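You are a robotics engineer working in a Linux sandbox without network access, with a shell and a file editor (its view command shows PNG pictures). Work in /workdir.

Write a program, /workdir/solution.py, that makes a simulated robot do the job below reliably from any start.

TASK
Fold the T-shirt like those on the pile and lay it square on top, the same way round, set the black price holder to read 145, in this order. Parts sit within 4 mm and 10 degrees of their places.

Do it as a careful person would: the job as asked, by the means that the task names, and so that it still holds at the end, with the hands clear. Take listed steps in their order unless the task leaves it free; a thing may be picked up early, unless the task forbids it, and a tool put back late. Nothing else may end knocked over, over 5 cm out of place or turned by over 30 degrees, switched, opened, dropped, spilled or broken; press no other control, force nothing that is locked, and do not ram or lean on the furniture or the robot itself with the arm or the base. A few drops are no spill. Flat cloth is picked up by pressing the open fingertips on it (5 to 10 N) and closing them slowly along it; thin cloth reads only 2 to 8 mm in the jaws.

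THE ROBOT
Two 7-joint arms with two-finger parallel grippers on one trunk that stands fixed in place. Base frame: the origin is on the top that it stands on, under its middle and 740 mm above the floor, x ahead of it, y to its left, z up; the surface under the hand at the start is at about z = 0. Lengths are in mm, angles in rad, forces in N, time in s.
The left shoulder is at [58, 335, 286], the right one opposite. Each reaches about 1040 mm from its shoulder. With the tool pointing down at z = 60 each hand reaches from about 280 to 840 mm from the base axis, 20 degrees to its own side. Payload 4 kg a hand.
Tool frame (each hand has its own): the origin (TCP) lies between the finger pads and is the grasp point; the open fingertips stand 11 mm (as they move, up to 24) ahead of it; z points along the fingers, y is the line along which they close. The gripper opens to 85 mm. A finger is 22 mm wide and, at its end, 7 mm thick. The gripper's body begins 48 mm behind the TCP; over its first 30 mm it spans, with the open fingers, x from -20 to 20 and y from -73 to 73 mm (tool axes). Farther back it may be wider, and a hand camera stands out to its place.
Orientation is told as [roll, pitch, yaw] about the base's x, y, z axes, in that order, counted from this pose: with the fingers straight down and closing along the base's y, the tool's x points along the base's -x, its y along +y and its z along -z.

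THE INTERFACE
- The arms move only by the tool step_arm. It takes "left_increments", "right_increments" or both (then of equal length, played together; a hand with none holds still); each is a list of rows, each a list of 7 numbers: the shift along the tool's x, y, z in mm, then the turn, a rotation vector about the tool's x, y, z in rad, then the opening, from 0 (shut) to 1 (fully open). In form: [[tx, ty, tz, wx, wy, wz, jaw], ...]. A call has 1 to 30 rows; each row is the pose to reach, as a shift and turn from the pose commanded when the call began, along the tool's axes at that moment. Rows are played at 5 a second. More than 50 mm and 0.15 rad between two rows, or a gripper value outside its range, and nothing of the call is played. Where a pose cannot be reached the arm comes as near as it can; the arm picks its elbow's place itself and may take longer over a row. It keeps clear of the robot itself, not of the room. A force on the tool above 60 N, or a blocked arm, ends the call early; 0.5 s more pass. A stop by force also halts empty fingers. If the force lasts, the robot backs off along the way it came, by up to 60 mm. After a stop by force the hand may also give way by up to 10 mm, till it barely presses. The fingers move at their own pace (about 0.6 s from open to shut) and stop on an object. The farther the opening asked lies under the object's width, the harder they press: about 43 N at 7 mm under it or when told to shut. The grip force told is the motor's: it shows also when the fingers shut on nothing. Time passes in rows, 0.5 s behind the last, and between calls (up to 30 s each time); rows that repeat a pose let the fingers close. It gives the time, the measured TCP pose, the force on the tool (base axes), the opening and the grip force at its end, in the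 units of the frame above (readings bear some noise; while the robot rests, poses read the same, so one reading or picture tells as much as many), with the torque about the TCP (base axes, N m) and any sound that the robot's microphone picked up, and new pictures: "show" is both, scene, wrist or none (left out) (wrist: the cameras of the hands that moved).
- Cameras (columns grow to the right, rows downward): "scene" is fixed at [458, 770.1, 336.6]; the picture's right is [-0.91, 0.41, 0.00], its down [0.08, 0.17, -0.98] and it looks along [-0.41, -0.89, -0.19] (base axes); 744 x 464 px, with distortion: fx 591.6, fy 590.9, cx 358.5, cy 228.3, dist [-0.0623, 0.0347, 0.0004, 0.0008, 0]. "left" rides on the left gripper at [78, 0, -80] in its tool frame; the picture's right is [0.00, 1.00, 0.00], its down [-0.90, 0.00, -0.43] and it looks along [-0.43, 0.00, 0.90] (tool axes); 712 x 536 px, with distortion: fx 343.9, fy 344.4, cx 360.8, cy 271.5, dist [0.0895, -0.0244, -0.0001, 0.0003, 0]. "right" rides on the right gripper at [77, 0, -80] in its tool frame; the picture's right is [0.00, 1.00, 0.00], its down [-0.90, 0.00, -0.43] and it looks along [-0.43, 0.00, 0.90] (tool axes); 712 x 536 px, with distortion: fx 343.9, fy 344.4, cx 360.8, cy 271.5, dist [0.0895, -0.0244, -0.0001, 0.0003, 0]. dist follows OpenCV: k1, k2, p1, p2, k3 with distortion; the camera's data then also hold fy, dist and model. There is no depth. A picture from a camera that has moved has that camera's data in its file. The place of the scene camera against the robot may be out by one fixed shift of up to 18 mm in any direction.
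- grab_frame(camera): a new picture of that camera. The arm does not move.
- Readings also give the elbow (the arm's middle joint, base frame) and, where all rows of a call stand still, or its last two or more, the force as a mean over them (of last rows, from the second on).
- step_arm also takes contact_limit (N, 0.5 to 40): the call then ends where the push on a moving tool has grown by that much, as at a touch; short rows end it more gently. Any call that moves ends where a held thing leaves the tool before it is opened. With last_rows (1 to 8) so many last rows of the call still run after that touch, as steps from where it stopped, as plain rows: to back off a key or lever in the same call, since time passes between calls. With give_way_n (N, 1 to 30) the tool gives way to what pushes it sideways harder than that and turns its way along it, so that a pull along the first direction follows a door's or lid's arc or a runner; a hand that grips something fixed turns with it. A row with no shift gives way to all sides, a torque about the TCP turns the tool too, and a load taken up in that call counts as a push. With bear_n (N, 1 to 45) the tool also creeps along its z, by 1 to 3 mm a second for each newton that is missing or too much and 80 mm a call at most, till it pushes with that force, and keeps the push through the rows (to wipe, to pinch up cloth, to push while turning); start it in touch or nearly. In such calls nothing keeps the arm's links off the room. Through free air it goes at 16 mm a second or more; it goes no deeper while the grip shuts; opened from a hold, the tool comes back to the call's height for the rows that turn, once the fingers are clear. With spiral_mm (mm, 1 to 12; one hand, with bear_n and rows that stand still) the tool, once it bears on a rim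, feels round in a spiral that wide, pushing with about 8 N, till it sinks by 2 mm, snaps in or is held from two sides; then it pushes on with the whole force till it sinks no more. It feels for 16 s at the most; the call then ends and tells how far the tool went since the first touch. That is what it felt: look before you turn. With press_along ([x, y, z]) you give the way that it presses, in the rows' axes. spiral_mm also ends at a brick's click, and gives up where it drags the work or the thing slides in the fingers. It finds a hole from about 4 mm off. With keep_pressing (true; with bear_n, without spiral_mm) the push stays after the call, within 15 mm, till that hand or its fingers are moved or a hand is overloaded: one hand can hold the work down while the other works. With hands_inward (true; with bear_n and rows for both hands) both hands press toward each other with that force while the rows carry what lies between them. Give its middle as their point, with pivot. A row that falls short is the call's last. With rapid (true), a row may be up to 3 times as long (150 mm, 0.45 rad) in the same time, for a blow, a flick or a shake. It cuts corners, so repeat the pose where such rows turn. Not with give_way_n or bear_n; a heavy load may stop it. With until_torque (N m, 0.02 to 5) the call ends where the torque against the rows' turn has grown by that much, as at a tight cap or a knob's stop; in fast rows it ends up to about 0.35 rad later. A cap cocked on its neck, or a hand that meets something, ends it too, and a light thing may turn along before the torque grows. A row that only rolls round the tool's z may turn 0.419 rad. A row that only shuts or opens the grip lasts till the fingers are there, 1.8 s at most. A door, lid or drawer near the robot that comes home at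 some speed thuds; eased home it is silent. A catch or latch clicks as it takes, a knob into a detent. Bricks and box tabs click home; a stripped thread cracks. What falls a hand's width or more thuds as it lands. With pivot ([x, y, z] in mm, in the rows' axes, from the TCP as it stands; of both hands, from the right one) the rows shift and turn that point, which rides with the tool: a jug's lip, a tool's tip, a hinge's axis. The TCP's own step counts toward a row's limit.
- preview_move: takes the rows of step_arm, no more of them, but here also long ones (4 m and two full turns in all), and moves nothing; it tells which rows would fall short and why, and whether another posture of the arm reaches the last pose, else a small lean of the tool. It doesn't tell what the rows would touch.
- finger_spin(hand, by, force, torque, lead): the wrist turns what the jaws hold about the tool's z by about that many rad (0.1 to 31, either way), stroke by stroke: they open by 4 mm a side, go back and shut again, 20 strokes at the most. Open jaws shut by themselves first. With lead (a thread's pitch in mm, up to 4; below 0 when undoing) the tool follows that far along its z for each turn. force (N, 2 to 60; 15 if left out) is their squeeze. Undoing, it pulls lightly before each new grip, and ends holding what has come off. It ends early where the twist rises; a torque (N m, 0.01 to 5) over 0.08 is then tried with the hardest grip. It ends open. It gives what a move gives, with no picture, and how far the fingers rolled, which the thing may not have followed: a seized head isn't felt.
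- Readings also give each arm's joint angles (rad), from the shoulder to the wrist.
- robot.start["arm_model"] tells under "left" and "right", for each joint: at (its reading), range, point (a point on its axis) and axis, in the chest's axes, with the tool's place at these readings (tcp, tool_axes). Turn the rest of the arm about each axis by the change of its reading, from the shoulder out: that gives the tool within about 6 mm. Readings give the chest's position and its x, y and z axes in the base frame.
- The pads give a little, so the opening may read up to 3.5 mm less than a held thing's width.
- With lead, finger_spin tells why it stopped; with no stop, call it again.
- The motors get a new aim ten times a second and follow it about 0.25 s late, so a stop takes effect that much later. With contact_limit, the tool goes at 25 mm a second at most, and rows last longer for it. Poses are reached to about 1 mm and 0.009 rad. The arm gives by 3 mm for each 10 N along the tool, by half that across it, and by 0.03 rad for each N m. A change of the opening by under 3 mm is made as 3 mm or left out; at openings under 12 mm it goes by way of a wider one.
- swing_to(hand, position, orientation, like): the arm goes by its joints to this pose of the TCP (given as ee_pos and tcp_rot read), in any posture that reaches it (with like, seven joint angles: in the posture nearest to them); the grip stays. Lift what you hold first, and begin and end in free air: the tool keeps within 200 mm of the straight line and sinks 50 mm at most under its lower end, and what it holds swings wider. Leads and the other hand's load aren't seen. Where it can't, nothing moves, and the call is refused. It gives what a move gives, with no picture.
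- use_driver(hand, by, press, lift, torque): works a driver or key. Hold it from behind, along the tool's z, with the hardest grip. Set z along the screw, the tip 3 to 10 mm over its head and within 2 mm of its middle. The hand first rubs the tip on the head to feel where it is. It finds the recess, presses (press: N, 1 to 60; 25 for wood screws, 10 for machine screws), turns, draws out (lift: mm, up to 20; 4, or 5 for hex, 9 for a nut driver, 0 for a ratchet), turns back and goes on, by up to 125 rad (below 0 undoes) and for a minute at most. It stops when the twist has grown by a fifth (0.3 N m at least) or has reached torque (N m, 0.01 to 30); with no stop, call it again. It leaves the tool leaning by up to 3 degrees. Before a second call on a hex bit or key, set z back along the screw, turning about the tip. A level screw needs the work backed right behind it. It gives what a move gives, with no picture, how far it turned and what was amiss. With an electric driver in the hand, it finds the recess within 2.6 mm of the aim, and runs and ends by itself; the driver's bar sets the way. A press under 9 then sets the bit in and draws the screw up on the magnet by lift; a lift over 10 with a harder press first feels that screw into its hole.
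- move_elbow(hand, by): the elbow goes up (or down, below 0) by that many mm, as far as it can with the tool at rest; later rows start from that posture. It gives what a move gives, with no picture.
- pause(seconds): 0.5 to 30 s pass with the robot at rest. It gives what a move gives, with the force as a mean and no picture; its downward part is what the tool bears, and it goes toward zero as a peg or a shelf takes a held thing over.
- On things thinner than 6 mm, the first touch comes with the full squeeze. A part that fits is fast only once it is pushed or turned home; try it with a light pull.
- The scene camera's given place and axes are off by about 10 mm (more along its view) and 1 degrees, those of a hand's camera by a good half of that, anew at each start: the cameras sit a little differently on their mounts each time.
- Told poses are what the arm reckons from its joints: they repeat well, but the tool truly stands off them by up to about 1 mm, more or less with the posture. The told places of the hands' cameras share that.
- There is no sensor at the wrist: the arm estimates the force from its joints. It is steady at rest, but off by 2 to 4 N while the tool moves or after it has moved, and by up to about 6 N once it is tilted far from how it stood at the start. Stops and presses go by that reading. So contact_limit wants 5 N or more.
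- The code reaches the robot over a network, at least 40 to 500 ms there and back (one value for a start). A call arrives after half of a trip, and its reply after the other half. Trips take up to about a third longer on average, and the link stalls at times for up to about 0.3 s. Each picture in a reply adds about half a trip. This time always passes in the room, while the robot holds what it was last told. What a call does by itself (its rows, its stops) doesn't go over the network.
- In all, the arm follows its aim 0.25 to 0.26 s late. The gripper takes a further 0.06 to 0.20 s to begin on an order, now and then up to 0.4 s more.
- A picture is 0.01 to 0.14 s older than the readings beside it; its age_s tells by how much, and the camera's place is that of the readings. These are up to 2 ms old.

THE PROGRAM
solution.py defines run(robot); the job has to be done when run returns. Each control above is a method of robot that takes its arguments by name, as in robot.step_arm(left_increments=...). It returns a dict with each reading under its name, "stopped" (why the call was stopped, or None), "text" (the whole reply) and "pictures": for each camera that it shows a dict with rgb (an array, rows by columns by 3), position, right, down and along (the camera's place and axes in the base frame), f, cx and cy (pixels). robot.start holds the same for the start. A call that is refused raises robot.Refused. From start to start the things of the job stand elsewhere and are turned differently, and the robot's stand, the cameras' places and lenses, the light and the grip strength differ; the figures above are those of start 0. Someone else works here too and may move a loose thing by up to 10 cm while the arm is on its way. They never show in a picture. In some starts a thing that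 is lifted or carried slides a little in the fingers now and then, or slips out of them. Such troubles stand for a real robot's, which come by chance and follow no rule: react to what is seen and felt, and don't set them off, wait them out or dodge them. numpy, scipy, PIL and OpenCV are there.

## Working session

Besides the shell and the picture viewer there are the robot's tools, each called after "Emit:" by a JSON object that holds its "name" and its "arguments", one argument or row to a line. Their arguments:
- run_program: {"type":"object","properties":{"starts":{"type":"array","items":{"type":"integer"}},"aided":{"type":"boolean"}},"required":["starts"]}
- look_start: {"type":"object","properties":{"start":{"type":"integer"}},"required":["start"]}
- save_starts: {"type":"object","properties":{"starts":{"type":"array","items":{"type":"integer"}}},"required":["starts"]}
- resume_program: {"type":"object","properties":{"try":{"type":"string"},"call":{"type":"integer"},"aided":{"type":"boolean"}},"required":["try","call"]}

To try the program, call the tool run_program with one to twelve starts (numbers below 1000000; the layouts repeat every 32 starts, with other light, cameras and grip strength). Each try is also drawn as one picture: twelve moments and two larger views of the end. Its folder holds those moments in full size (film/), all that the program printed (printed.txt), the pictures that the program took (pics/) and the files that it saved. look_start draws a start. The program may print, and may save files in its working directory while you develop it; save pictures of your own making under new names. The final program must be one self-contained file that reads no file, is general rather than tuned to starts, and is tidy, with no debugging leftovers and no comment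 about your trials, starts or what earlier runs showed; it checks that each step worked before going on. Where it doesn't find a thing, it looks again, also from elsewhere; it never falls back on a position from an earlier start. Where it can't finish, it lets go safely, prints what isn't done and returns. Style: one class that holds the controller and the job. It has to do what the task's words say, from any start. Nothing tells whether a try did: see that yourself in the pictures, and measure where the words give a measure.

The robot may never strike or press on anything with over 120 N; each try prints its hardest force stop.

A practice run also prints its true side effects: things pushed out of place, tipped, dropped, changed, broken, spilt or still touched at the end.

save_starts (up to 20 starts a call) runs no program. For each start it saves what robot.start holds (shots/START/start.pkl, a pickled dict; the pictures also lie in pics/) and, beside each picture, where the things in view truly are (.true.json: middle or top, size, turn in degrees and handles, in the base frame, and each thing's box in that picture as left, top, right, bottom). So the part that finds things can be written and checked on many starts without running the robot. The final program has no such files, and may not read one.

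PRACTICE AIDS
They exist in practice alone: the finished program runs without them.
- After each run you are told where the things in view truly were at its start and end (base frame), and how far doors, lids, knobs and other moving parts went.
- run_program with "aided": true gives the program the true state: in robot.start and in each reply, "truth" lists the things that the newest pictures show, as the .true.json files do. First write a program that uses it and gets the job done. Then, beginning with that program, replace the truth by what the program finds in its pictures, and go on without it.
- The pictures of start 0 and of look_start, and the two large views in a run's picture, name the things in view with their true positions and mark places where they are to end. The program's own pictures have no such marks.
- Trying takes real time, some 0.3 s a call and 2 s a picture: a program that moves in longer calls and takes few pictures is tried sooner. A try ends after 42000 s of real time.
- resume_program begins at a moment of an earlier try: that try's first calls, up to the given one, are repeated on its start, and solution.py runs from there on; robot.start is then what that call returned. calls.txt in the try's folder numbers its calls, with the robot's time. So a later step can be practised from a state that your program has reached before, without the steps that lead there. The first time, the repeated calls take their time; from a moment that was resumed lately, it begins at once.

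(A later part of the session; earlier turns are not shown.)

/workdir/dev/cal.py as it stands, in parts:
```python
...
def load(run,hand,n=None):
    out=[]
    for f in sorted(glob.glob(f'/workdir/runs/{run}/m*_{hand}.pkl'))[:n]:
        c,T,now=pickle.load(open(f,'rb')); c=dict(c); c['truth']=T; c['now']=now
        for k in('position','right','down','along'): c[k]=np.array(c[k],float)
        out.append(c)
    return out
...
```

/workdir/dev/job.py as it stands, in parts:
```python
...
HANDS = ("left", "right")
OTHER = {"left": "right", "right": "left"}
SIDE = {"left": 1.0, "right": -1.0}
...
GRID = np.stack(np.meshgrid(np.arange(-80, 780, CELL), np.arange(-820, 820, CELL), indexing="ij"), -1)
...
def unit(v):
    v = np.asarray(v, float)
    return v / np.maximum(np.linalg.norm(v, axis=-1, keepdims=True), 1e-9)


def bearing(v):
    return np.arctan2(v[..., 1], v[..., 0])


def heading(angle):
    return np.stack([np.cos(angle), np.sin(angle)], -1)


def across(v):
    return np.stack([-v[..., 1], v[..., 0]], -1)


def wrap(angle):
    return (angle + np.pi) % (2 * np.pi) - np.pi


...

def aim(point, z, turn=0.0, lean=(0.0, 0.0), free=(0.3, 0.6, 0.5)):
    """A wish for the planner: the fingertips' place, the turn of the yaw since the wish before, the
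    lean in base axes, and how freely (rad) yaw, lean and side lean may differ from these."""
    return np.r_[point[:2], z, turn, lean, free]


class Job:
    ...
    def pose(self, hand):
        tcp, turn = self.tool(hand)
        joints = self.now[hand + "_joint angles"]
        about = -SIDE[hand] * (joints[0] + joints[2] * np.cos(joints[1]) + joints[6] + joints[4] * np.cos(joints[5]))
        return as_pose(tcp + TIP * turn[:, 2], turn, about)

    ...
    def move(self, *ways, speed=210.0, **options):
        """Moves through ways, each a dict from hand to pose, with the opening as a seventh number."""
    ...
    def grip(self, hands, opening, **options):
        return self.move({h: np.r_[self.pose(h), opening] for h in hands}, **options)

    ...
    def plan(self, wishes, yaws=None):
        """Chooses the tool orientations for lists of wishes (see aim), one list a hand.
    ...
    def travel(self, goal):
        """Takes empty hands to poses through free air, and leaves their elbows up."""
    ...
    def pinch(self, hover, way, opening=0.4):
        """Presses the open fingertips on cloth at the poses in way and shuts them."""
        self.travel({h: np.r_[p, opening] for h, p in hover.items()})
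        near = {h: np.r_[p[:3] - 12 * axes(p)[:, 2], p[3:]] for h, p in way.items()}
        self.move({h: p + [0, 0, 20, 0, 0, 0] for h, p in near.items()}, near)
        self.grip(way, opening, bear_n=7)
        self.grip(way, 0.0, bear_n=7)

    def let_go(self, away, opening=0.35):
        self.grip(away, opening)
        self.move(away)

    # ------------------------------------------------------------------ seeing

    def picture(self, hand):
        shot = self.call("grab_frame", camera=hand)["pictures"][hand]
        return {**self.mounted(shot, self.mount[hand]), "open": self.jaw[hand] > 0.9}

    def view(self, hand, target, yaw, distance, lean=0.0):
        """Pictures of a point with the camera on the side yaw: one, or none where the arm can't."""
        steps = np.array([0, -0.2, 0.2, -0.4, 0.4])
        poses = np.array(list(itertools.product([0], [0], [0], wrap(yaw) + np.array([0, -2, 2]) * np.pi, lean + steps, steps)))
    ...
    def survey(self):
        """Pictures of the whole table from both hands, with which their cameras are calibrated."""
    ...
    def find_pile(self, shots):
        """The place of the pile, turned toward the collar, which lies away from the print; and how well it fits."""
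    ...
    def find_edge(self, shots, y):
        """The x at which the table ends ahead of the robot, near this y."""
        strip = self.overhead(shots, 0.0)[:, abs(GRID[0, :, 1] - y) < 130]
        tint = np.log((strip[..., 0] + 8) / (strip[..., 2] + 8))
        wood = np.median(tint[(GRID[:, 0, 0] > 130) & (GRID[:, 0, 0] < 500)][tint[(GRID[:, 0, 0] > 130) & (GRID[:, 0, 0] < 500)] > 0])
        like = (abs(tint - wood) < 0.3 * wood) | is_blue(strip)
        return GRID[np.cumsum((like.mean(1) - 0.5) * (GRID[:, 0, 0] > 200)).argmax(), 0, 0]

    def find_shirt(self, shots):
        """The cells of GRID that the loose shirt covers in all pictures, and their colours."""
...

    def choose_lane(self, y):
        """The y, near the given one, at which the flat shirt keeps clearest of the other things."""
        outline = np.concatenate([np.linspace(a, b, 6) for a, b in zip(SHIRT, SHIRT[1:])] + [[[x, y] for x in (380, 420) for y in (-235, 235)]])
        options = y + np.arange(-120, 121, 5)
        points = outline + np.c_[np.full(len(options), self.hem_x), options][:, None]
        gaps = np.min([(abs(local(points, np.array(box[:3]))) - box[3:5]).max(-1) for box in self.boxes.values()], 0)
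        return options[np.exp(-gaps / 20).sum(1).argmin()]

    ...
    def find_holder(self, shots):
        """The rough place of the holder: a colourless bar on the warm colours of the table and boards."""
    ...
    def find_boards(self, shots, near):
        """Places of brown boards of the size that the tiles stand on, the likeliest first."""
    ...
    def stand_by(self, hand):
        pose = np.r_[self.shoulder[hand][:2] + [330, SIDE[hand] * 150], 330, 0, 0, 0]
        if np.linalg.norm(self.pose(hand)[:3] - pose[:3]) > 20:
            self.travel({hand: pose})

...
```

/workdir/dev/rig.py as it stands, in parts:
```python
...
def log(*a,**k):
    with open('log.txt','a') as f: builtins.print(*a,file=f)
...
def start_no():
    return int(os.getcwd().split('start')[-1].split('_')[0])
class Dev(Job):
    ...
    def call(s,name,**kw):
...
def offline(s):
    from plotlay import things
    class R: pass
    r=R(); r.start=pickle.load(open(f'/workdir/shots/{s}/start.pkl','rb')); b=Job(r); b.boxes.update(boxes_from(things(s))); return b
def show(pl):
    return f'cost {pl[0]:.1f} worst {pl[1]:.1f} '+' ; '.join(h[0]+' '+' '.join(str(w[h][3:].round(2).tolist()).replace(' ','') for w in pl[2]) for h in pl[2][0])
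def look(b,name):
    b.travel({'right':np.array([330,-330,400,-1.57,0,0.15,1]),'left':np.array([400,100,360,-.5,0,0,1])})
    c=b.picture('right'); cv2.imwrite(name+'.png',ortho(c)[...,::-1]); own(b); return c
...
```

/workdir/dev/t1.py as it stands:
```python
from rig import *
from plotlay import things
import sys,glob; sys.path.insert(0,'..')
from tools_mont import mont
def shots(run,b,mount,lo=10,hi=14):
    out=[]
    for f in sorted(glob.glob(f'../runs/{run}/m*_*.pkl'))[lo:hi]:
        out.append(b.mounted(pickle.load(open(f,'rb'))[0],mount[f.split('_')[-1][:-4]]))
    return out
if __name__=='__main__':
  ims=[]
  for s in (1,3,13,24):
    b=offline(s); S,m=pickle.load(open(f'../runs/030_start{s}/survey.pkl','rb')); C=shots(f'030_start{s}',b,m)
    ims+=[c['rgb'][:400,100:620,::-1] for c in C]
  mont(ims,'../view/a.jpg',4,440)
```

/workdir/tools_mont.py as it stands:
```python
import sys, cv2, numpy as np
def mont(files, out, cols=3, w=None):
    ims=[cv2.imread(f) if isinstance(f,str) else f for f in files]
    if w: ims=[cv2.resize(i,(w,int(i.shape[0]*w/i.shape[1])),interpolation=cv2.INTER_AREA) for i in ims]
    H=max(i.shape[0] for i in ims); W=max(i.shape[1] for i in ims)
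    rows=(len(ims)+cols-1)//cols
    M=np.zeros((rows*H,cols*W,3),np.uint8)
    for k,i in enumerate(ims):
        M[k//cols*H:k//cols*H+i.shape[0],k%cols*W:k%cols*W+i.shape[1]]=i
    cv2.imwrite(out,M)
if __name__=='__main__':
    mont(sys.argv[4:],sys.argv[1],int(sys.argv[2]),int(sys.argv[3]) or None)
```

```bash
cd /workdir/dev && python - <<'E'
s=open('job.py').read()
i=s.index("    # ------------------------------------------------------------------ seeing\n")
s=s[:i]+'''    def holds(self, hands):
        return all(self.jaw[h] == 0 and self.now[h + "_finger_gap"] > 0.7 for h in hands)

    def plan_pick(self, grips, onward):
        """Plans pinches at grips (a point and the way into the cloth, for each hand) and the wishes after them."""
        wishes = {h: [aim(point, 80), aim(point, 0, free=(0.05, 0.6, 0.05)), aim(point + 10 * inward, 60), *onward[h]] for h, (point, inward) in grips.items()}
        return self.plan(wishes, {h: bearing(inward) + np.pi / 2 for h, (_, inward) in grips.items()})

    def pick(self, plan):
        hover, down, lifted = plan[2][:3]
        self.pinch(hover, down)
        self.move(lifted)
        return self.holds(down)

    def carry(self, wishes, **options):
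        self.move(*self.plan(wishes)[2], **options)
        return self.holds(wishes)

    def drop(self, hands=HANDS):
        """Opens the hands that are shut and takes them up."""
        shut = [h for h in hands if self.jaw[h] == 0]
        if shut:
            self.grip(shut, 0.4)
            self.carry({h: [aim(self.pose(h), self.pose(h)[2] + 90)] for h in shut})

    def trail_wishes(self, hand, low):
        start, end = np.array([545, self.lane - 60 * SIDE[hand]]), np.array([250, self.lane + 170 * SIDE[hand]])
        return [aim([400, self.lane], 380), aim(start, 590), aim(start + 0.15 * (end - start), 0.6 * 590 + 0.4 * low), aim(end, low)], unit(start - end)

    def pair(self, middle, turn, span, z, change=0.0, **more):
        """Wishes for both hands, span apart round middle; turn is that of the line between them, from the y axis."""
        return {h: [aim(middle + SIDE[h] * span / 2 * across(heading(turn)), z, change, **more)] for h in HANDS}

    def line(self):
        """The middle, turn and length of the line between the fingertips."""
        left, right = (self.pose(h)[:2] for h in HANDS)
        return (left + right) / 2, bearing(left - right) - np.pi / 2, np.linalg.norm(left - right)

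    def stretch(self):
        """Draws the hands apart till the cloth is taut. Gives its length between them."""
        _, turn, span = self.line()
        out = np.r_[across(heading(turn)), 0, 0, 0, 0]
        self.move({h: self.pose(h) + SIDE[h] * (570 - span) / 2 * out for h in HANDS}, speed=60, contact_limit=5)
        return self.line()[2]

    def hoist_wishes(self, points, turn, span, z):
        left, right = points["left"], points["right"]
        change = turn - wrap(bearing(left - right) - np.pi / 2)
        middle = np.array([420, self.lane])
        return joined(self.pair((middle + (left + right) / 2) / 2, turn - change / 2, span, 0.6 * z, change / 2), self.pair(middle, turn, span, z, change / 2))

    def lay_wishes(self, end, turn, span, last_span, drop):
        back = heading(turn)
        run = min(drop + 80, 660 - end[0])
        return joined(self.pair(end + run * back, turn, span, drop + 40), self.pair(end + (run - 50) * back, turn, span, drop - 90),
                      self.pair(end + 0.35 * run * back, turn, (span + last_span) / 2, 0.27 * drop), self.pair(end, turn, last_span, 14))

'''+s[i:]
s=s.replace('''def aim(point''','''def joined(*wishes):
    return {hand: [wish for part in wishes for wish in part[hand]] for hand in wishes[0]}


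def aim(point''')
i=s.index("    def choose_lane")
s=s[:i]+'''    def look(self, hands=HANDS, x=370):
        """Looks down on the lane, and gives what find_shirt does."""
        self.travel({h: np.array([x, self.lane + 130 * SIDE[h], 400, SIDE[h] * np.pi / 2, -0.12, 0, 1]) for h in hands})
        return self.find_shirt([self.picture(h) for h in hands])

    @staticmethod
    def corner(mask, way, near=None, inset=16):
        """A grip at the cloth's farthest point in a direction: a point just inside of it, and the way in."""
        points = GRID[mask]
        if near is not None:
            points = points[np.linalg.norm(points - near, axis=1) < np.linalg.norm(points - near, axis=1).min() + 70]
        end = points[(points @ way).argmax()]
        points = points[np.linalg.norm(points - end, axis=1) < 50]
        inward = unit(points.mean(0) - end)
        depth = points @ inward
        return points[depth < depth.min() + 2 * inset].mean(0) * 0.5 + (end + inset * inward) * 0.5, inward

'''+s[i:]
open('job.py','w').write(s)
r=open('rig.py').read()
if 'def setup' not in r:
  r+='''
def setup(b,S=None):
    if S is None:
        S=b.survey(); pickle.dump((S,b.mount),open('survey.pkl','wb'))
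    p,q=b.find_pile(S); b.pile=p; b.boxes['pile']=(*p,125,105,70)
    h,q=b.find_holder(S); b.boxes['holder']=(*h[[0,1,3]],78,25,35); B=b.find_boards(S,h)[0]; b.boxes['board']=(*B[[0,1,3]],75,100,66)
    m,v=b.find_shirt(S); c=GRID[m].mean(0); b.edge=b.find_edge(S,c[1]); b.hem_x=float(np.clip(b.edge-410,145,200)); b.lane=b.choose_lane(c[1])
    log('lane',b.lane,b.edge); return m
def resume_setup(b,run):
    S,b.mount=pickle.load(open(f'/workdir/runs/{run}_start{start_no()}/survey.pkl','rb')); pickle.dump((S,b.mount),open('survey.pkl','wb')); return setup(b,S)
def snap(b,name,mv,grips=()):
    m,v=mv; im=np.nan_to_num(np.nanmean(v,0)).astype(np.uint8)[...,::-1].copy(); P=lambda p:(int((p[1]+820)/2),int((p[0]+80)/2))
    cv2.drawContours(im,cv2.findContours(m.astype(np.uint8),0,1)[0],-1,(255,255,255),1)
    for p,n in grips: cv2.line(im,P(p-17*n),P(p+17*n),(0,0,255),2)
    t=[t for t in getattr(b,'truth',[]) if t['name']=='blue t-shirt']
    for k,c in enumerate(t[0]['own_corners'] if t else []): cv2.circle(im,P(c),3,[(0,255,255),(0,160,255),(255,0,255),(255,160,255)][k],-1)
    cv2.putText(im,f'{start_no()} {name}',(130,62),0,.45,(255,255,255))
    b.snaps=getattr(b,'snaps',0)+1
    cv2.imwrite(f's{b.snaps:02d}.png',im[50:370,125:445]); pickle.dump((m,v.astype(np.float16)[:,40:400,100:480],t,name),open(f's{b.snaps:02d}.pkl','wb'))
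'''
  open('rig.py','w').write(r)
E
cat > exp.py <<'E'
from rig import *
import warnings; warnings.simplefilter('ignore')
def spread(b,grips,drop,name):
    if grips:
        P={h:g[0] for h,g in grips.items()}; span=np.linalg.norm(P['left']-P['right'])-25
        pl=b.plan_pick(grips,b.hoist_wishes(P,0,span,drop+50)); log(name,show(pl))
        if not b.pick(pl): log('missed'); return False
    P={h:b.pose(h)[:2] for h in HANDS}; span=np.linalg.norm(b.pose('left')[:3]-b.pose('right')[:3])-30
    if not b.carry(b.hoist_wishes(P,0,span,drop+50)): return False
    span=b.stretch(); log('SPAN',name,span); b.picture('scene') if 0 else None
    ok=b.carry(b.lay_wishes(np.array([max(175,500-drop),b.lane]),0,span-15,min(span-15,360),drop)); b.drop(); return ok
def run(robot):
    b=Dev(robot); s=start_no(); m=setup(b); b.stand_by('left')
    mv=b.look(['right']); m=mv[0]; c=GRID[m].mean(0); far=GRID[m][np.linalg.norm(GRID[m]-c,axis=1).argmax()]
    g=b.corner(m,unit(far-c)); snap(b,'heap',mv,[g])
    for hand,low in(('right',170),('left',280)):
        w,back=b.trail_wishes(hand,low); pl=b.plan_pick({hand:g},{hand:w}); log(show(pl))
        hover,down,lifted=pl[2][:3]; b.pinch(hover,down)
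        if b.jaw[OTHER[hand]]==0: b.drop([OTHER[hand]]); b.stand_by(OTHER[hand])
        if not b.carry({hand:[aim(g[0],60)]+w}): log('lost'); return
        mv=b.look([OTHER[hand]],450); g=b.corner(mv[0],back); snap(b,'trail',mv,[g])
    pl=b.plan_pick({'right':g},{'right':[aim([420,b.lane-200],300)]}); log(show(pl))
    if not b.pick(pl): log('missed'); return
    if not spread(b,None,310,'diag'): return
    mv=b.look(); m=mv[0]; apex=b.corner(m,np.array([1.,0]))
    ends={h:b.corner(m,unit([-.6,SIDE[h]]),near=np.array([190,b.lane+180*SIDE[h]])) for h in HANDS}
    near=min(HANDS,key=lambda h:np.linalg.norm(ends[h][0]-apex[0]))
    h=near if s%2 else OTHER[near]; G={h:ends[h],OTHER[h]:apex}; snap(b,'diag',mv,G.values())
    ok=spread(b,G,460 if s%2 else 340,'side' if s%2 else 'sleeve'); b.drop()
    snap(b,'side' if s%2 else 'sleeve',b.look())
E
cat > ../snaps.py <<'E'
import sys,glob,cv2,numpy as np
from tools_mont import mont
run=sys.argv[1]; cols=int(sys.argv[2]); w=int(sys.argv[3]); sel=sys.argv[4:]
D=sorted(glob.glob(f'/workdir/runs/{run}_start*'),key=lambda d:int(d.split('start')[-1])); ims=[]
for d in D:
    if sel and not sel[0].startswith('-') and d.split('start')[-1] not in sel: continue
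    F=sorted(glob.glob(d+'/s[0-9]*.png'))
    if sel and sel[0].startswith('-'): n=-int(sel[0]); F=F[-n:]; ims+=[cv2.imread(f) for f in F]+[np.zeros((320,320,3),np.uint8)]*(n-len(F))
    else: ims+=[cv2.imread(f) for f in F]
mont(ims,'/workdir/view/a.jpg',cols,w)
E
```

```text
(no output)
```

Emit:
{"name": "run_program", "arguments": {
  "starts": [2,4,7,9,13,24],
  "aided": true
}}

```text
start 2: the program ran to its end; ended at 156 s after 65 calls; force stops 0; side effects: none; picture: runs/031_start2/film.png
truly, at the start (base frame, mm): blue t-shirt middle [296.0, -200.0, 35.0], its own corners (two of the hem, then the upper outer ends) [[252.0, -193.0, 1.0], [302.0, -173.0, 2.0], [411.0, -191.0, 1.0], [256.0, -258.0, 1.0]], the middle of its top edge [325.0, -201.0, 56.0], 18% lying open; price holder middle [296.0, -507.0, 18.0], turned -55.0 degrees; number tile middle [452.0, -518.0, 35.0], turned 91.0 degrees; number tile middle [393.0, -559.0, 35.0], turned 91.0 degrees; number tile middle [454.0, -598.0, 35.0], turned 91.0 degrees; number board middle [378.0, -559.0, 8.0], turned 91.0 degrees; folded t-shirt middle [289.0, 84.0, 58.0], turned 112.0 degrees; folded t-shirt middle [292.0, 85.0, 37.0], turned 112.0 degrees; folded t-shirt middle [283.0, 88.0, 16.0], turned 111.0 degrees; shirt board middle [287.0, 85.0, 3.0], turned 112.0 degrees; facecloth middle [154.0, -730.0, 24.0], its own corners [[175.0, -798.0, 18.0], [119.0, -743.0, 3.0], [85.0, -780.0, 9.0], [270.0, -663.0, 13.0]], 21% lying open
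truly, at the end (base frame, mm): blue t-shirt middle [274.0, -279.0, 7.0], its own corners (two of the hem, then the upper outer ends) [[177.0, -36.0, 10.0], [466.0, -113.0, 2.0], [440.0, -447.0, 2.0], [202.0, -383.0, 9.0]], the middle of its top edge [184.0, -433.0, 3.0], 73% lying open; price holder middle [293.0, -510.0, 18.0], turned -49.0 degrees; number tile middle [452.0, -518.0, 35.0], turned 91.0 degrees; number tile middle [393.0, -559.0, 35.0], turned 91.0 degrees; number tile middle [454.0, -598.0, 35.0], turned 91.0 degrees; folded t-shirt middle [283.0, 101.0, 58.0], turned 99.0 degrees; folded t-shirt middle [288.0, 93.0, 37.0], turned 102.0 degrees

start 4: the program ran to its end; ended at 50 s after 24 calls; force stops 0; side effects: none; picture: runs/031_start4/film.png
truly, at the start (base frame, mm): blue t-shirt middle [322.0, -200.0, 35.0], its own corners (two of the hem, then the upper outer ends) [[366.0, -207.0, 1.0], [316.0, -227.0, 2.0], [206.0, -210.0, 1.0], [362.0, -142.0, 1.0]], the middle of its top edge [292.0, -199.0, 56.0], 18% lying open; price holder middle [265.0, -497.0, 17.0], turned 29.0 degrees; number tile middle [448.0, -511.0, 35.0], turned 96.0 degrees; number tile middle [392.0, -557.0, 35.0], turned 96.0 degrees; number tile middle [456.0, -591.0, 35.0], turned 96.0 degrees; folded t-shirt middle [297.0, 65.0, 58.0], turned 77.0 degrees; number board middle [377.0, -558.0, 8.0], turned 96.0 degrees; folded t-shirt middle [300.0, 64.0, 37.0], turned 78.0 degrees; folded t-shirt middle [294.0, 75.0, 16.0], turned 77.0 degrees; shirt board middle [296.0, 67.0, 3.0], turned 77.0 degrees
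truly, at the end (base frame, mm): blue t-shirt middle [321.0, -198.0, 33.0], its own corners (two of the hem, then the upper outer ends) [[366.0, -207.0, 1.0], [316.0, -227.0, 2.0], [206.0, -210.0, 1.0], [361.0, -141.0, 1.0]], the middle of its top edge [290.0, -198.0, 53.0], 19% lying open; price holder middle [265.0, -497.0, 17.0], turned 29.0 degrees; number tile middle [448.0, -511.0, 35.0], turned 96.0 degrees; number tile middle [392.0, -557.0, 35.0], turned 96.0 degrees; number tile middle [456.0, -591.0, 35.0], turned 96.0 degrees; number board middle [377.0, -558.0, 8.0], turned 96.0 degrees; facecloth middle [154.0, -730.0, 24.0], its own corners [[175.0, -798.0, 18.0], [119.0, -743.0, 3.0], [85.0, -780.0, 9.0], [270.0, -663.0, 13.0]], 21% lying open; brown duster middle [194.0, 347.0, 12.0], its own corners [[230.0, 286.0, 3.0], [239.0, 303.0, 5.0], [258.0, 306.0, 3.0], [242.0, 292.0, 20.0]], 30% lying open; first lead board middle [-106.0, -530.0, 3.0], turned 90.0 degrees; orange round plug middle [-129.0, -455.0, 12.0], turned 90.0 degrees

start 7: the program ran to its end; ended at 85 s after 35 calls; force stops 0; side effects: none; picture: runs/031_start7/film.png
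truly, at the start (base frame, mm): blue t-shirt middle [296.0, -200.0, 35.0], its own corners (two of the hem, then the upper outer ends) [[252.0, -193.0, 1.0], [302.0, -173.0, 2.0], [411.0, -191.0, 1.0], [256.0, -258.0, 1.0]], the middle of its top edge [325.0, -201.0, 56.0], 18% lying open; price holder middle [270.0, -498.0, 17.0], turned 41.0 degrees; number tile middle [438.0, -508.0, 35.0], turned 95.0 degrees; number tile middle [382.0, -553.0, 35.0], turned 95.0 degrees; number tile middle [445.0, -588.0, 35.0], turned 95.0 degrees; folded t-shirt middle [355.0, 95.0, 58.0], turned 101.0 degrees; number board middle [367.0, -554.0, 8.0], turned 95.0 degrees; folded t-shirt middle [359.0, 95.0, 37.0], turned 102.0 degrees; folded t-shirt middle [349.0, 93.0, 16.0], turned 100.0 degrees; shirt board middle [354.0, 96.0, 3.0], turned 101.0 degrees
truly, at the end (base frame, mm): blue t-shirt middle [334.0, -332.0, 20.0], its own corners (two of the hem, then the upper outer ends) [[316.0, -286.0, 1.0], [477.0, -214.0, 2.0], [459.0, -250.0, 26.0], [199.0, -426.0, 6.0]], the middle of its top edge [331.0, -384.0, 18.0], 34% lying open; price holder middle [270.0, -498.0, 17.0], turned 41.0 degrees; number tile middle [438.0, -508.0, 35.0], turned 95.0 degrees; number tile middle [382.0, -553.0, 35.0], turned 95.0 degrees; number tile middle [445.0, -588.0, 35.0], turned 95.0 degrees; folded t-shirt middle [355.0, 95.0, 58.0], turned 101.0 degrees; folded t-shirt middle [359.0, 95.0, 37.0], turned 102.0 degrees; folded t-shirt middle [349.0, 93.0, 16.0], turned 100.0 degrees; number board middle [367.0, -554.0, 8.0], turned 95.0 degrees; shirt board middle [354.0, 96.0, 3.0], turned 101.0 degrees

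start 9: the program ran to its end; ended at 137 s after 63 calls; force stops 0; side effects: none; picture: runs/031_start9/film.png
truly, at the start (base frame, mm): blue t-shirt middle [300.0, -197.0, 32.0], its own corners (two of the hem, then the upper outer ends) [[304.0, -276.0, 1.0], [295.0, -204.0, 1.0], [398.0, -148.0, 1.0], [223.0, -252.0, 1.0]], the middle of its top edge [322.0, -113.0, 5.0], 20% lying open; price holder middle [283.0, -529.0, 17.0], turned -147.0 degrees; number tile middle [463.0, -514.0, 35.0], turned 87.0 degrees; number tile middle [401.0, -551.0, 35.0], turned 87.0 degrees; number tile middle [459.0, -594.0, 35.0], turned 87.0 degrees; folded t-shirt middle [383.0, 67.0, 58.0], turned 108.0 degrees; folded t-shirt middle [387.0, 67.0, 37.0], turned 109.0 degrees; number board middle [386.0, -550.0, 8.0], turned 87.0 degrees; folded t-shirt middle [377.0, 68.0, 16.0], turned 107.0 degrees; shirt board middle [382.0, 68.0, 3.0], turned 108.0 degrees
truly, at the end (base frame, mm): blue t-shirt middle [312.0, -248.0, 6.0], its own corners (two of the hem, then the upper outer ends) [[387.0, -77.0, 19.0], [154.0, -89.0, 29.0], [181.0, -424.0, 14.0], [571.0, -258.0, 13.0]], the middle of its top edge [374.0, -428.0, 2.0], 81% lying open; price holder middle [283.0, -529.0, 17.0], turned -147.0 degrees; number tile middle [463.0, -514.0, 35.0], turned 87.0 degrees; number tile middle [401.0, -551.0, 35.0], turned 87.0 degrees; number tile middle [459.0, -594.0, 35.0], turned 87.0 degrees; folded t-shirt middle [383.0, 67.0, 58.0], turned 108.0 degrees; folded t-shirt middle [387.0, 67.0, 37.0], turned 109.0 degrees

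start 13: the program ran to its end; ended at 105 s after 43 calls; force stops 0; side effects: kid tee is still touched; picture: runs/031_start13/film.png
truly, at the start (base frame, mm): blue t-shirt middle [300.0, -197.0, 32.0], its own corners (two of the hem, then the upper outer ends) [[304.0, -276.0, 1.0], [295.0, -204.0, 1.0], [398.0, -148.0, 1.0], [223.0, -252.0, 1.0]], the middle of its top edge [322.0, -113.0, 5.0], 20% lying open; price holder middle [375.0, -474.0, 17.0], turned 162.0 degrees; number tile middle [474.0, -526.0, 35.0], turned 92.0 degrees; number tile middle [415.0, -568.0, 35.0], turned 92.0 degrees; number tile middle [477.0, -605.0, 35.0], turned 92.0 degrees; facecloth middle [154.0, -730.0, 24.0], its own corners [[175.0, -798.0, 18.0], [119.0, -743.0, 3.0], [85.0, -780.0, 9.0], [270.0, -663.0, 13.0]], 21% lying open; folded t-shirt middle [328.0, 106.0, 58.0], turned 88.0 degrees; folded t-shirt middle [332.0, 105.0, 37.0], turned 89.0 degrees; folded t-shirt middle [324.0, 112.0, 16.0], turned 87.0 degrees; shirt board middle [327.0, 107.0, 3.0], turned 88.0 degrees; number board middle [400.0, -568.0, 8.0], turned 92.0 degrees; blue narrow plug middle [-127.0, -577.0, 12.0], turned 90.0 degrees; first lead board middle [-106.0, -530.0, 3.0], turned 90.0 degrees
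truly, at the end (base frame, mm): blue t-shirt middle [303.0, -112.0, 74.0], its own corners (two of the hem, then the upper outer ends) [[316.0, -59.0, 44.0], [252.0, -68.0, 280.0], [296.0, -66.0, 1.0], [329.0, -303.0, 42.0]], the middle of its top edge [457.0, -102.0, 15.0], 32% lying open; price holder middle [375.0, -474.0, 17.0], turned 162.0 degrees; number tile middle [474.0, -526.0, 35.0], turned 92.0 degrees; number tile middle [415.0, -568.0, 35.0], turned 92.0 degrees; number tile middle [477.0, -605.0, 35.0], turned 92.0 degrees; number board middle [400.0, -568.0, 8.0], turned 92.0 degrees; folded t-shirt middle [328.0, 106.0, 58.0], turned 88.0 degrees; folded t-shirt middle [332.0, 105.0, 37.0], turned 89.0 degrees; folded t-shirt middle [324.0, 112.0, 16.0], turned 87.0 degrees; shirt board middle [327.0, 107.0, 3.0], turned 88.0 degrees; gift box middle [219.0, -75.0, -210.0], turned 90.0 degrees

start 24: the program ran to its end; ended at 52 s after 24 calls; force stops 0; side effects: none; picture: runs/031_start24/film.png
truly, at the start (base frame, mm): blue t-shirt middle [322.0, -200.0, 35.0], its own corners (two of the hem, then the upper outer ends) [[366.0, -207.0, 1.0], [316.0, -227.0, 2.0], [206.0, -210.0, 1.0], [362.0, -142.0, 1.0]], the middle of its top edge [292.0, -199.0, 56.0], 18% lying open; price holder middle [353.0, -479.0, 18.0], turned -100.0 degrees; number tile middle [452.0, -521.0, 35.0], turned 78.0 degrees; number tile middle [385.0, -548.0, 35.0], turned 78.0 degrees; number tile middle [436.0, -599.0, 35.0], turned 78.0 degrees; number board middle [371.0, -544.0, 8.0], turned 78.0 degrees; folded t-shirt middle [313.0, 90.0, 58.0], turned 85.0 degrees; folded t-shirt middle [317.0, 89.0, 37.0], turned 86.0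 degrees; folded t-shirt middle [309.0, 99.0, 16.0], turned 84.0 degrees; facecloth middle [154.0, -730.0, 24.0], its own corners [[175.0, -798.0, 18.0], [119.0, -743.0, 3.0], [85.0, -780.0, 9.0], [270.0, -663.0, 13.0]], 21% lying open; shirt board middle [312.0, 92.0, 3.0], turned 85.0 degrees
truly, at the end (base frame, mm): blue t-shirt middle [321.0, -199.0, 33.0], its own corners (two of the hem, then the upper outer ends) [[366.0, -207.0, 1.0], [316.0, -227.0, 2.0], [206.0, -210.0, 1.0], [362.0, -142.0, 1.0]], the middle of its top edge [288.0, -198.0, 51.0], 18% lying open; price holder middle [353.0, -479.0, 18.0], turned -100.0 degrees; number tile middle [452.0, -521.0, 35.0], turned 78.0 degrees; number tile middle [385.0, -548.0, 35.0], turned 78.0 degrees; number tile middle [436.0, -599.0, 35.0], turned 78.0 degrees; number board middle [371.0, -544.0, 8.0], turned 78.0 degrees; facecloth middle [154.0, -730.0, 24.0], its own corners [[175.0, -798.0, 18.0], [119.0, -743.0, 3.0], [85.0, -780.0, 9.0], [270.0, -663.0, 13.0]], 21% lying open; brown duster middle [194.0, 347.0, 12.0], its own corners [[230.0, 286.0, 3.0], [239.0, 303.0, 5.0], [258.0, 306.0, 3.0], [242.0, 292.0, 20.0]], 30% lying open; first lead board middle [-106.0, -530.0, 3.0], turned 90.0 degrees; orange round plug middle [-129.0, -455.0, 12.0], turned 90.0 degrees; green narrow plug middle [-127.0, -516.0, 12.0], turned 90.0 degrees
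```

```bash
cd /workdir; python snaps.py 031 10 190 -5; grep -E "^(SPAN|lost|missed|lane)" runs/031*/log.txt
```

```text
runs/031_start13/log.txt:lane -230.19026301063235 558.0
runs/031_start13/log.txt:missed
runs/031_start2/log.txt:lane -222.59452537217865 556.0
runs/031_start2/log.txt:SPAN diag 464.72052461082865
runs/031_start2/log.txt:SPAN sleeve 382.5329664869042
runs/031_start24/log.txt:lane -226.06442831215972 560.0
runs/031_start24/log.txt:lost
runs/031_start4/log.txt:lane -249.98333804010167 560.0
runs/031_start4/log.txt:lost
runs/031_start7/log.txt:lane -244.2133995037221 560.0
runs/031_start7/log.txt:lost
runs/031_start9/log.txt:lane -253.88118811881188 560.0
runs/031_start9/log.txt:SPAN diag 519.392136205245
runs/031_start9/log.txt:SPAN side 340.4656122649968
```

View /workdir/view/a.jpg

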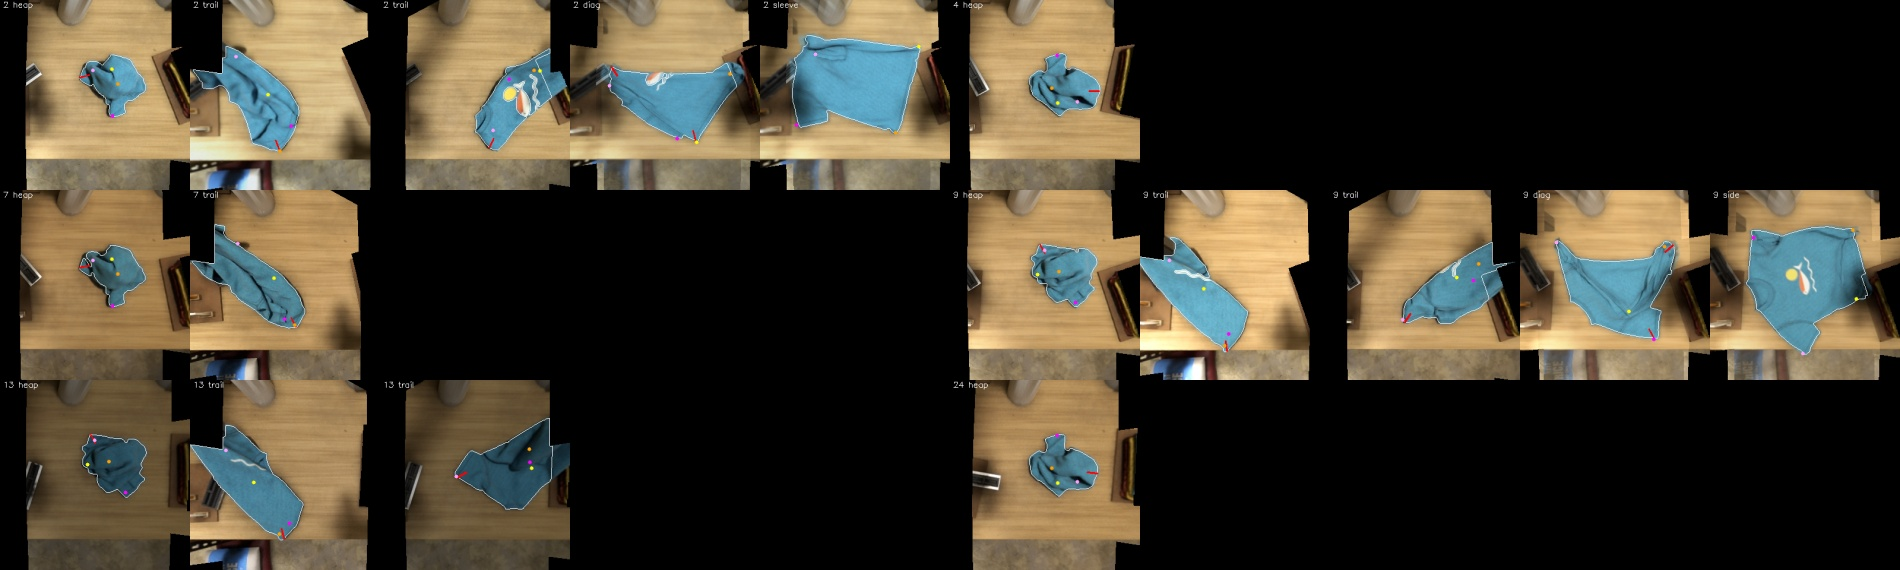

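```bash
cd /workdir; for s in 4 7 13; do echo == $s; tail -7 runs/031_start$s/log.txt | cut -c1-210; done; echo == 2; grep -v grab runs/031_start2/log.txt | tail -42 | cut -c1-200
```

```text
== 4
[19] step t=38.3 T=49 l[391,479,331][-0.0,0.0,0.01]F[0,-4,1]g85.0 r[325,-82,80][0.74,0.02,0.02]F[0,-1,2]g33.9  
[20] step t=39.5 T=54 r[328,-85,12][0.76,0.09,0.08]F[1,0,3]g33.9  
[21] step t=40.4 T=61 r[328,-85,11][0.76,0.09,0.08]F[2,1,2]g33.9  
[22] step t=41.6 T=72 r[328,-85,10][0.76,0.09,0.08]F[0,1,4]g0.0  
[23] step t=48.5 T=92 r[325,-361,245][0.82,-0.04,-0.01]F[1,1,2]g0.0  
[24] step t=49.9 T=94 r[250,-420,171][0.82,-0.01,0.0]F[1,1,2]g0.0  
lost
== 7
[30] step t=71.4 T=480 l[466,-221,10][-1.05,0.02,-0.0]F[-1,1,0]g34.4  
[31] step t=73.0 T=508 l[466,-221,3][-1.05,0.02,-0.0]F[0,-1,1]g0.0  
[32] step t=74.7 T=533 r[250,-415,171][0.13,0.02,0.0]F[0,1,-1]g34.4  
[33] step t=76.2 T=554 r[249,-414,261][0.13,0.01,0.0]F[0,1,0]g34.4  
[34] step t=78.0 T=573 l[466,-221,3][-1.05,0.02,-0.0]F[0,-1,1]g0.0 r[391,-480,330][-0.0,-0.0,0.0]F[-1,1,0]g34.4  
[35] step t=84.8 T=596 l[250,-73,279][-1.02,0.17,0.01]F[1,1,-1]g0.0  
lost
== 13
cost 0.0 worst 0.0 r [0.52,-0.01,0.0] [0.52,-0.04,0.0] [0.52,-0.01,0.0] [0.52,-0.0,0.0]
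[39] step t=98.3 T=775 l[251,-60,281][1.68,-0.19,0.01]F[-1,0,-1]g3.6 r[341,-293,80][0.52,-0.01,-0.0]F[0,0,-2]g33.5  
[40] step t=99.8 T=789 r[340,-293,11][0.52,-0.04,-0.0]F[0,0,-2]g33.5  
[41] step t=100.8 T=797 r[341,-293,9][0.52,-0.03,-0.0]F[1,1,0]g33.5  
[42] step t=103.2 T=823 r[340,-294,2][0.52,-0.03,-0.0]F[-1,1,8]g0.0  
[43] step t=104.5 T=835 r[335,-286,59][0.53,-0.01,-0.0]F[1,0,-1]g0.0  
missed
== 2
[23] step t=45.5 T=106 r[279,-284,10][0.2,-0.12,0.0]F[2,3,6]g3.5  
[24] step t=52.9 T=257 r[325,-333,244][0.21,0.04,0.0]F[3,2,0]g3.5  
[25] step t=54.0 T=279 r[251,-392,170][0.21,0.03,0.0]F[2,2,0]g3.5  
[26] step t=57.7 T=349 l[452,-93,401][1.58,-0.12,0.0]F[-2,-1,-1]g85.1 r[251,-392,170][0.21,0.03,0.0]F[1,2,0]g3.5  
cost 5.7 worst 0.4 l [1.81,-0.17,0.0] [1.81,-0.14,0.0] [1.77,-0.13,-0.04] [1.71,-0.28,0.08] [1.82,-0.9,-0.33] [1.8,-0.58,-0.12] [1.76,-0.03,0.16]
[28] step t=60.6 T=398 l[511,-275,82][1.82,-0.17,0.0]F[0,-2,-2]g34.4 r[251,-392,170][0.21,0.03,0.0]F[1,2,0]g3.5  
[29] step t=62.0 T=421 l[509,-273,12][1.8,-0.14,-0.0]F[0,-1,-2]g34.4  
[30] step t=62.8 T=434 l[509,-273,9][1.8,-0.14,-0.0]F[-1,-1,1]g34.4  
[31] step t=68.4 T=543 l[510,-276,3][1.81,-0.15,-0.0]F[-1,2,7]g3.5  
[32] step t=70.3 T=577 r[250,-393,170][0.21,0.03,0.0]F[2,2,0]g34.4  
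[33] step t=71.5 T=604 r[251,-394,260][0.21,0.0,-0.0]F[1,0,-1]g34.4  
[34] step t=73.8 T=630 l[510,-276,3][1.81,-0.15,-0.0]F[-1,2,7]g3.5 r[390,-479,329][0.0,-0.0,0.0]F[2,1,0]g34.4  
[35] step t=80.6 T=706 l[278,-73,295][1.75,-0.08,0.12]F[2,-2,-1]g3.2  
[36] step t=81.4 T=716 l[250,-53,280][1.74,-0.04,0.15]F[1,-3,0]g3.2  
[37] step t=85.6 T=760 l[251,-53,280][1.74,-0.04,0.15]F[1,-3,-1]g3.2 r[451,-353,399][-1.57,-0.12,0.0]F[2,2,1]g84.8  
cost 0.0 worst 0.0 r [1.14,0.0,0.0] [1.14,0.0,0.0] [1.14,0.0,0.0] [1.14,0.0,0.0]
[39] step t=91.5 T=805 l[251,-53,280][1.74,-0.04,0.15]F[1,-3,-1]g3.2 r[502,-195,80][1.14,-0.01,0.0]F[1,1,0]g32.8  
[40] step t=92.7 T=814 r[502,-195,11][1.15,0.0,0.0]F[1,1,2]g32.8  
[41] step t=93.5 T=820 r[503,-195,11][1.15,0.0,0.0]F[1,1,2]g32.8  
[42] step t=99.0 T=882 r[503,-195,5][1.15,0.01,0.0]F[0,1,7]g4.5  
[43] step t=100.0 T=892 r[492,-191,57][1.14,0.0,-0.01]F[1,1,-2]g4.5  
[44] step t=103.0 T=924 l[420,-59,360][0.69,-0.0,-0.0]F[1,-1,-2]g3.2 r[421,-385,361][0.09,-0.01,0.0]F[1,1,0]g4.5  
[45] step t=106.8 T=962 l[421,10,360][0.69,-0.0,-0.0]F[1,-2,-2]g3.2 r[422,-455,361][0.09,-0.01,0.0]F[0,4,-1]g4.5 stopped in row 7 (right hand): the force on the tool changed by as much as was asked; t
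SPAN diag 464.72052461082865
[46] step t=111.6 T=1017 l[257,-28,49][0.68,0.01,0.0]F[2,0,-2]g3.2 r[268,-416,51][0.08,0.01,-0.0]F[2,0,0]g4.5  right hand out of reach, approached as far as the arm can: row 16 (row 16: joint 4 at its
[47] step t=112.8 T=1031 l[257,-28,49][0.68,0.01,0.0]F[1,0,-2]g33.9 r[268,-416,52][0.08,0.01,-0.0]F[1,0,0]g34.4  
[48] step t=114.1 T=1037 l[258,-28,139][0.68,-0.0,-0.0]F[0,0,-2]g33.9 r[268,-416,142][0.09,-0.0,-0.0]F[2,1,0]g34.4  
[49] step t=117.7 T=1039 l[370,-93,400][1.58,-0.12,-0.0]F[0,-2,-4]g85.1 r[370,-354,401][-1.57,-0.13,-0.0]F[1,1,-1]g85.1  
sleeve cost 15.4 worst 7.5 r [1.82,0.02,0.03] [1.81,0.06,0.11] [1.83,-0.07,0.1] [2.16,-0.01,0.02] [2.5,-0.0,0.0] ; l [-1.31,0.0,0.0] [-1.31,0.0,0.0] [-1.31,0.0,0.0] [-0.97,0.0,0.0] [-0.64,0.0,0.0]
[52] step t=124.9 T=1047 l[477,-149,79][-1.31,-0.0,0.0]F[0,-1,-2]g33.9 r[263,-421,80][1.82,0.03,0.03]F[1,1,2]g34.4  
[53] step t=126.0 T=1054 l[477,-151,13][-1.31,-0.0,0.0]F[1,-1,0]g33.9 r[263,-421,12][1.8,0.06,0.1]F[2,3,3]g34.4  
[54] step t=126.8 T=1067 l[477,-151,10][-1.31,-0.0,0.0]F[0,0,0]g33.9 r[263,-422,12][1.8,0.05,0.1]F[2,3,4]g34.4  
[55] step t=132.4 T=1188 l[478,-152,2][-1.31,-0.0,0.0]F[1,0,6]g2.4 r[264,-422,11][1.81,0.05,0.1]F[3,1,7]g6.7  
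[56] step t=133.9 T=1208 l[466,-152,53][-1.3,0.0,-0.01]F[0,-4,-2]g1.6 r[269,-415,59][1.82,-0.06,0.1]F[2,1,-2]g6.4  
[57] step t=136.5 T=1237 l[420,-74,391][-0.67,-0.0,0.0]F[2,-3,-2]g1.6 r[419,-372,391][2.46,-0.0,0.0]F[1,1,0]g5.1  
[58] step t=139.2 T=1267 l[418,-32,391][-0.67,-0.0,-0.0]F[2,-2,0]g1.6 r[420,-414,389][2.46,-0.0,0.0]F[2,4,-1]g5.1 stopped in row 5 (right hand): the force on the tool changed by as much as was asked; 
SPAN sleeve 382.5329664869042
[59] step t=143.9 T=1316 l[177,-41,12][-0.06,-0.05,0.77]F[3,0,-2]g1.6 r[175,-402,15][2.54,0.35,0.18]F[4,2,5]g5.1  
[60] step t=145.5 T=1337 l[178,-41,13][-0.06,-0.04,0.76]F[2,3,-1]g33.6 r[174,-402,15][2.54,0.35,0.18]F[2,1,0]g33.9  
[61] step t=147.5 T=1350 l[178,-42,103][-0.06,0.0,0.0]F[0,0,-2]g33.6 r[176,-402,104][2.52,0.27,0.21]F[1,2,-2]g33.9  
[62] step t=154.2 T=1355 l[335,-83,343][1.26,-0.1,0.0]F[-2,-1,-2]g75.5 r[335,-362,343][-0.8,-0.05,0.03]F[0,2,0]g74.4  
[63] step t=156.2 T=1357 l[370,-92,399][1.58,-0.12,-0.0]F[0,0,-4]g85.1 r[370,-353,400][-1.58,-0.12,0.01]F[3,2,1]g84.5  
```

```bash
cd /workdir
grep -n "" runs/031_start7/calls.txt | sed -n 28,33p | cut -c1-220; cd dev; cp exp.py exp031.py; cat > exp.py <<'E'
from rig import *
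def run(robot):
    b=Dev(robot); h='left'; b.jaw[h]=.4; p=b.pose(h); b.picture(h)
    b.move({h:np.r_[p[:2],12,p[3:]]})
    for k in range(2):
        q=np.r_[b.pose(h),.4]; r=b.call('step_arm',left_increments=[[0,0,0,0,0,0,.4]]*4,bear_n=7)
    log(r['text']); b.picture(h)
    r=b.call('step_arm',left_increments=[[0,0,0,0,0,0,j] for j in (.3,.2,.1,0,0)],bear_n=7); b.jaw[h]=0
    b.move({h:np.r_[p[:2],60,p[3:]]}); b.picture(h)
E
cat > t2.py <<'E'
from t1 import *
b=offline(2); S,m=pickle.load(open('../runs/031_start2/survey.pkl','rb')); setup(b,S); print(b.boxes)
P={'left':np.array([421,10,360,.69,0,0]),'right':np.array([422,-455,361,.09,0,0.])}
b.pose=lambda h:P[h]
W=b.lay_wishes(np.array([190,b.lane]),0,450,360,310); print(np.array(W['right'])[:,:3]); print(show(b.plan(W)))
E
python t2.py
```

```text
28:28 69.1 s step_arm
29:29 70.4 s step_arm
30:30 71.4 s step_arm
31:31 73.0 s step_arm
32:32 74.7 s step_arm
33:33 76.2 s step_arm
{'stand': (np.float64(-39.8), np.float64(0.1), 0.0, 95, 75, 700), 'price holder1': (296.0, -507.0, np.float64(-0.9599310885968813), 78.0, 25.0, 33.0), 'number tile2': (452.0, -518.0, np.float64(1.5882496193148399), 18.0, 3.0, 64.0), 'number tile3': (393.0, -559.0, np.float64(1.5882496193148399), 18.0, 3.0, 64.0), 'number tile4': (454.0, -598.0, np.float64(1.5882496193148399), 18.0, 3.0, 64.0), 'number board5': (378.0, -559.0, np.float64(1.5882496193148399), 85.0, 100.0, 6), 'folded t-shirt6': (289.0, 84.0, np.float64(1.9547687622336491), 94.5, 114.5, 68.0), 'folded t-shirt7': (292.0, 85.0, np.float64(1.9547687622336491), 94.5, 114.5, 48.0), 'folded t-shirt8': (283.0, 88.0, np.float64(1.9373154697137058), 94.5, 114.5, 28.0), 'pile': (np.float64(287.1648089147347), np.float64(86.94926917939283), np.float64(-2.723553275214611), 125, 105, 70), 'holder':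 (np.float64(296.0), np.float64(-504.0), np.float64(2.16), 78, 25, 35), 'board': (np.float64(380.0), np.float64(-556.0), np.float64(1.6), 75, 100, 66)}
[[ 580.   -442.59  350.  ]
 [ 530.   -442.59  220.  ]
 [ 326.5  -420.09   83.7 ]
 [ 190.   -397.59   14.  ]]
cost 1521.1 worst 103.1 l [0.69,0.0,0.0] [0.69,0.0,0.0] [0.69,0.0,0.0] [0.69,0.0,0.0] ; r [0.09,0.0,0.0] [0.09,0.0,0.0] [0.09,0.0,0.0] [0.09,0.0,0.0]
```

Emit:
{"name": "resume_program", "arguments": {
  "try": "031_start7",
  "call": 28,
  "aided": true
}}

```text
start 7: the program ran to its end; ended at 79 s after 8 calls; force stops 0; side effects: kid tee is still touched; picture: runs/032_start7/film.png
truly, at the start (base frame, mm): blue t-shirt middle [296.0, -200.0, 35.0], its own corners (two of the hem, then the upper outer ends) [[252.0, -193.0, 1.0], [302.0, -173.0, 2.0], [411.0, -191.0, 1.0], [256.0, -258.0, 1.0]], the middle of its top edge [325.0, -201.0, 56.0], 18% lying open; price holder middle [270.0, -498.0, 17.0], turned 41.0 degrees; number tile middle [438.0, -508.0, 35.0], turned 95.0 degrees; number tile middle [382.0, -553.0, 35.0], turned 95.0 degrees; number tile middle [445.0, -588.0, 35.0], turned 95.0 degrees; folded t-shirt middle [355.0, 95.0, 58.0], turned 101.0 degrees; number board middle [367.0, -554.0, 8.0], turned 95.0 degrees; folded t-shirt middle [359.0, 95.0, 37.0], turned 102.0 degrees; folded t-shirt middle [349.0, 93.0, 16.0], turned 100.0 degrees; shirt board middle [354.0, 96.0, 3.0], turned 101.0 degrees
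truly, at the end (base frame, mm): blue t-shirt middle [338.0, -329.0, 56.0], its own corners (two of the hem, then the upper outer ends) [[316.0, -287.0, 2.0], [477.0, -226.0, 47.0], [456.0, -258.0, 60.0], [201.0, -409.0, 83.0]], the middle of its top edge [322.0, -401.0, 77.0], 29% lying open; price holder middle [270.0, -498.0, 17.0], turned 41.0 degrees; number tile middle [438.0, -508.0, 35.0], turned 95.0 degrees; number tile middle [382.0, -553.0, 35.0], turned 95.0 degrees; number tile middle [445.0, -588.0, 35.0], turned 95.0 degrees; number board middle [367.0, -554.0, 8.0], turned 95.0 degrees; folded t-shirt middle [355.0, 95.0, 58.0], turned 101.0 degrees; folded t-shirt middle [359.0, 95.0, 37.0], turned 102.0 degrees; folded t-shirt middle [349.0, 93.0, 16.0], turned 100.0 degrees; shirt board middle [354.0, 96.0, 3.0], turned 101.0 degrees; facecloth middle [154.0, -730.0, 24.0], its own corners [[175.0, -798.0, 18.0], [119.0, -743.0, 3.0], [85.0, -780.0, 9.0], [270.0, -663.0, 13.0]], 21% lying open; first lead board middle [-106.0, -530.0, 3.0], turned 90.0 degrees; orange round plug middle [-129.0, -455.0, 12.0], turned 90.0 degrees
```

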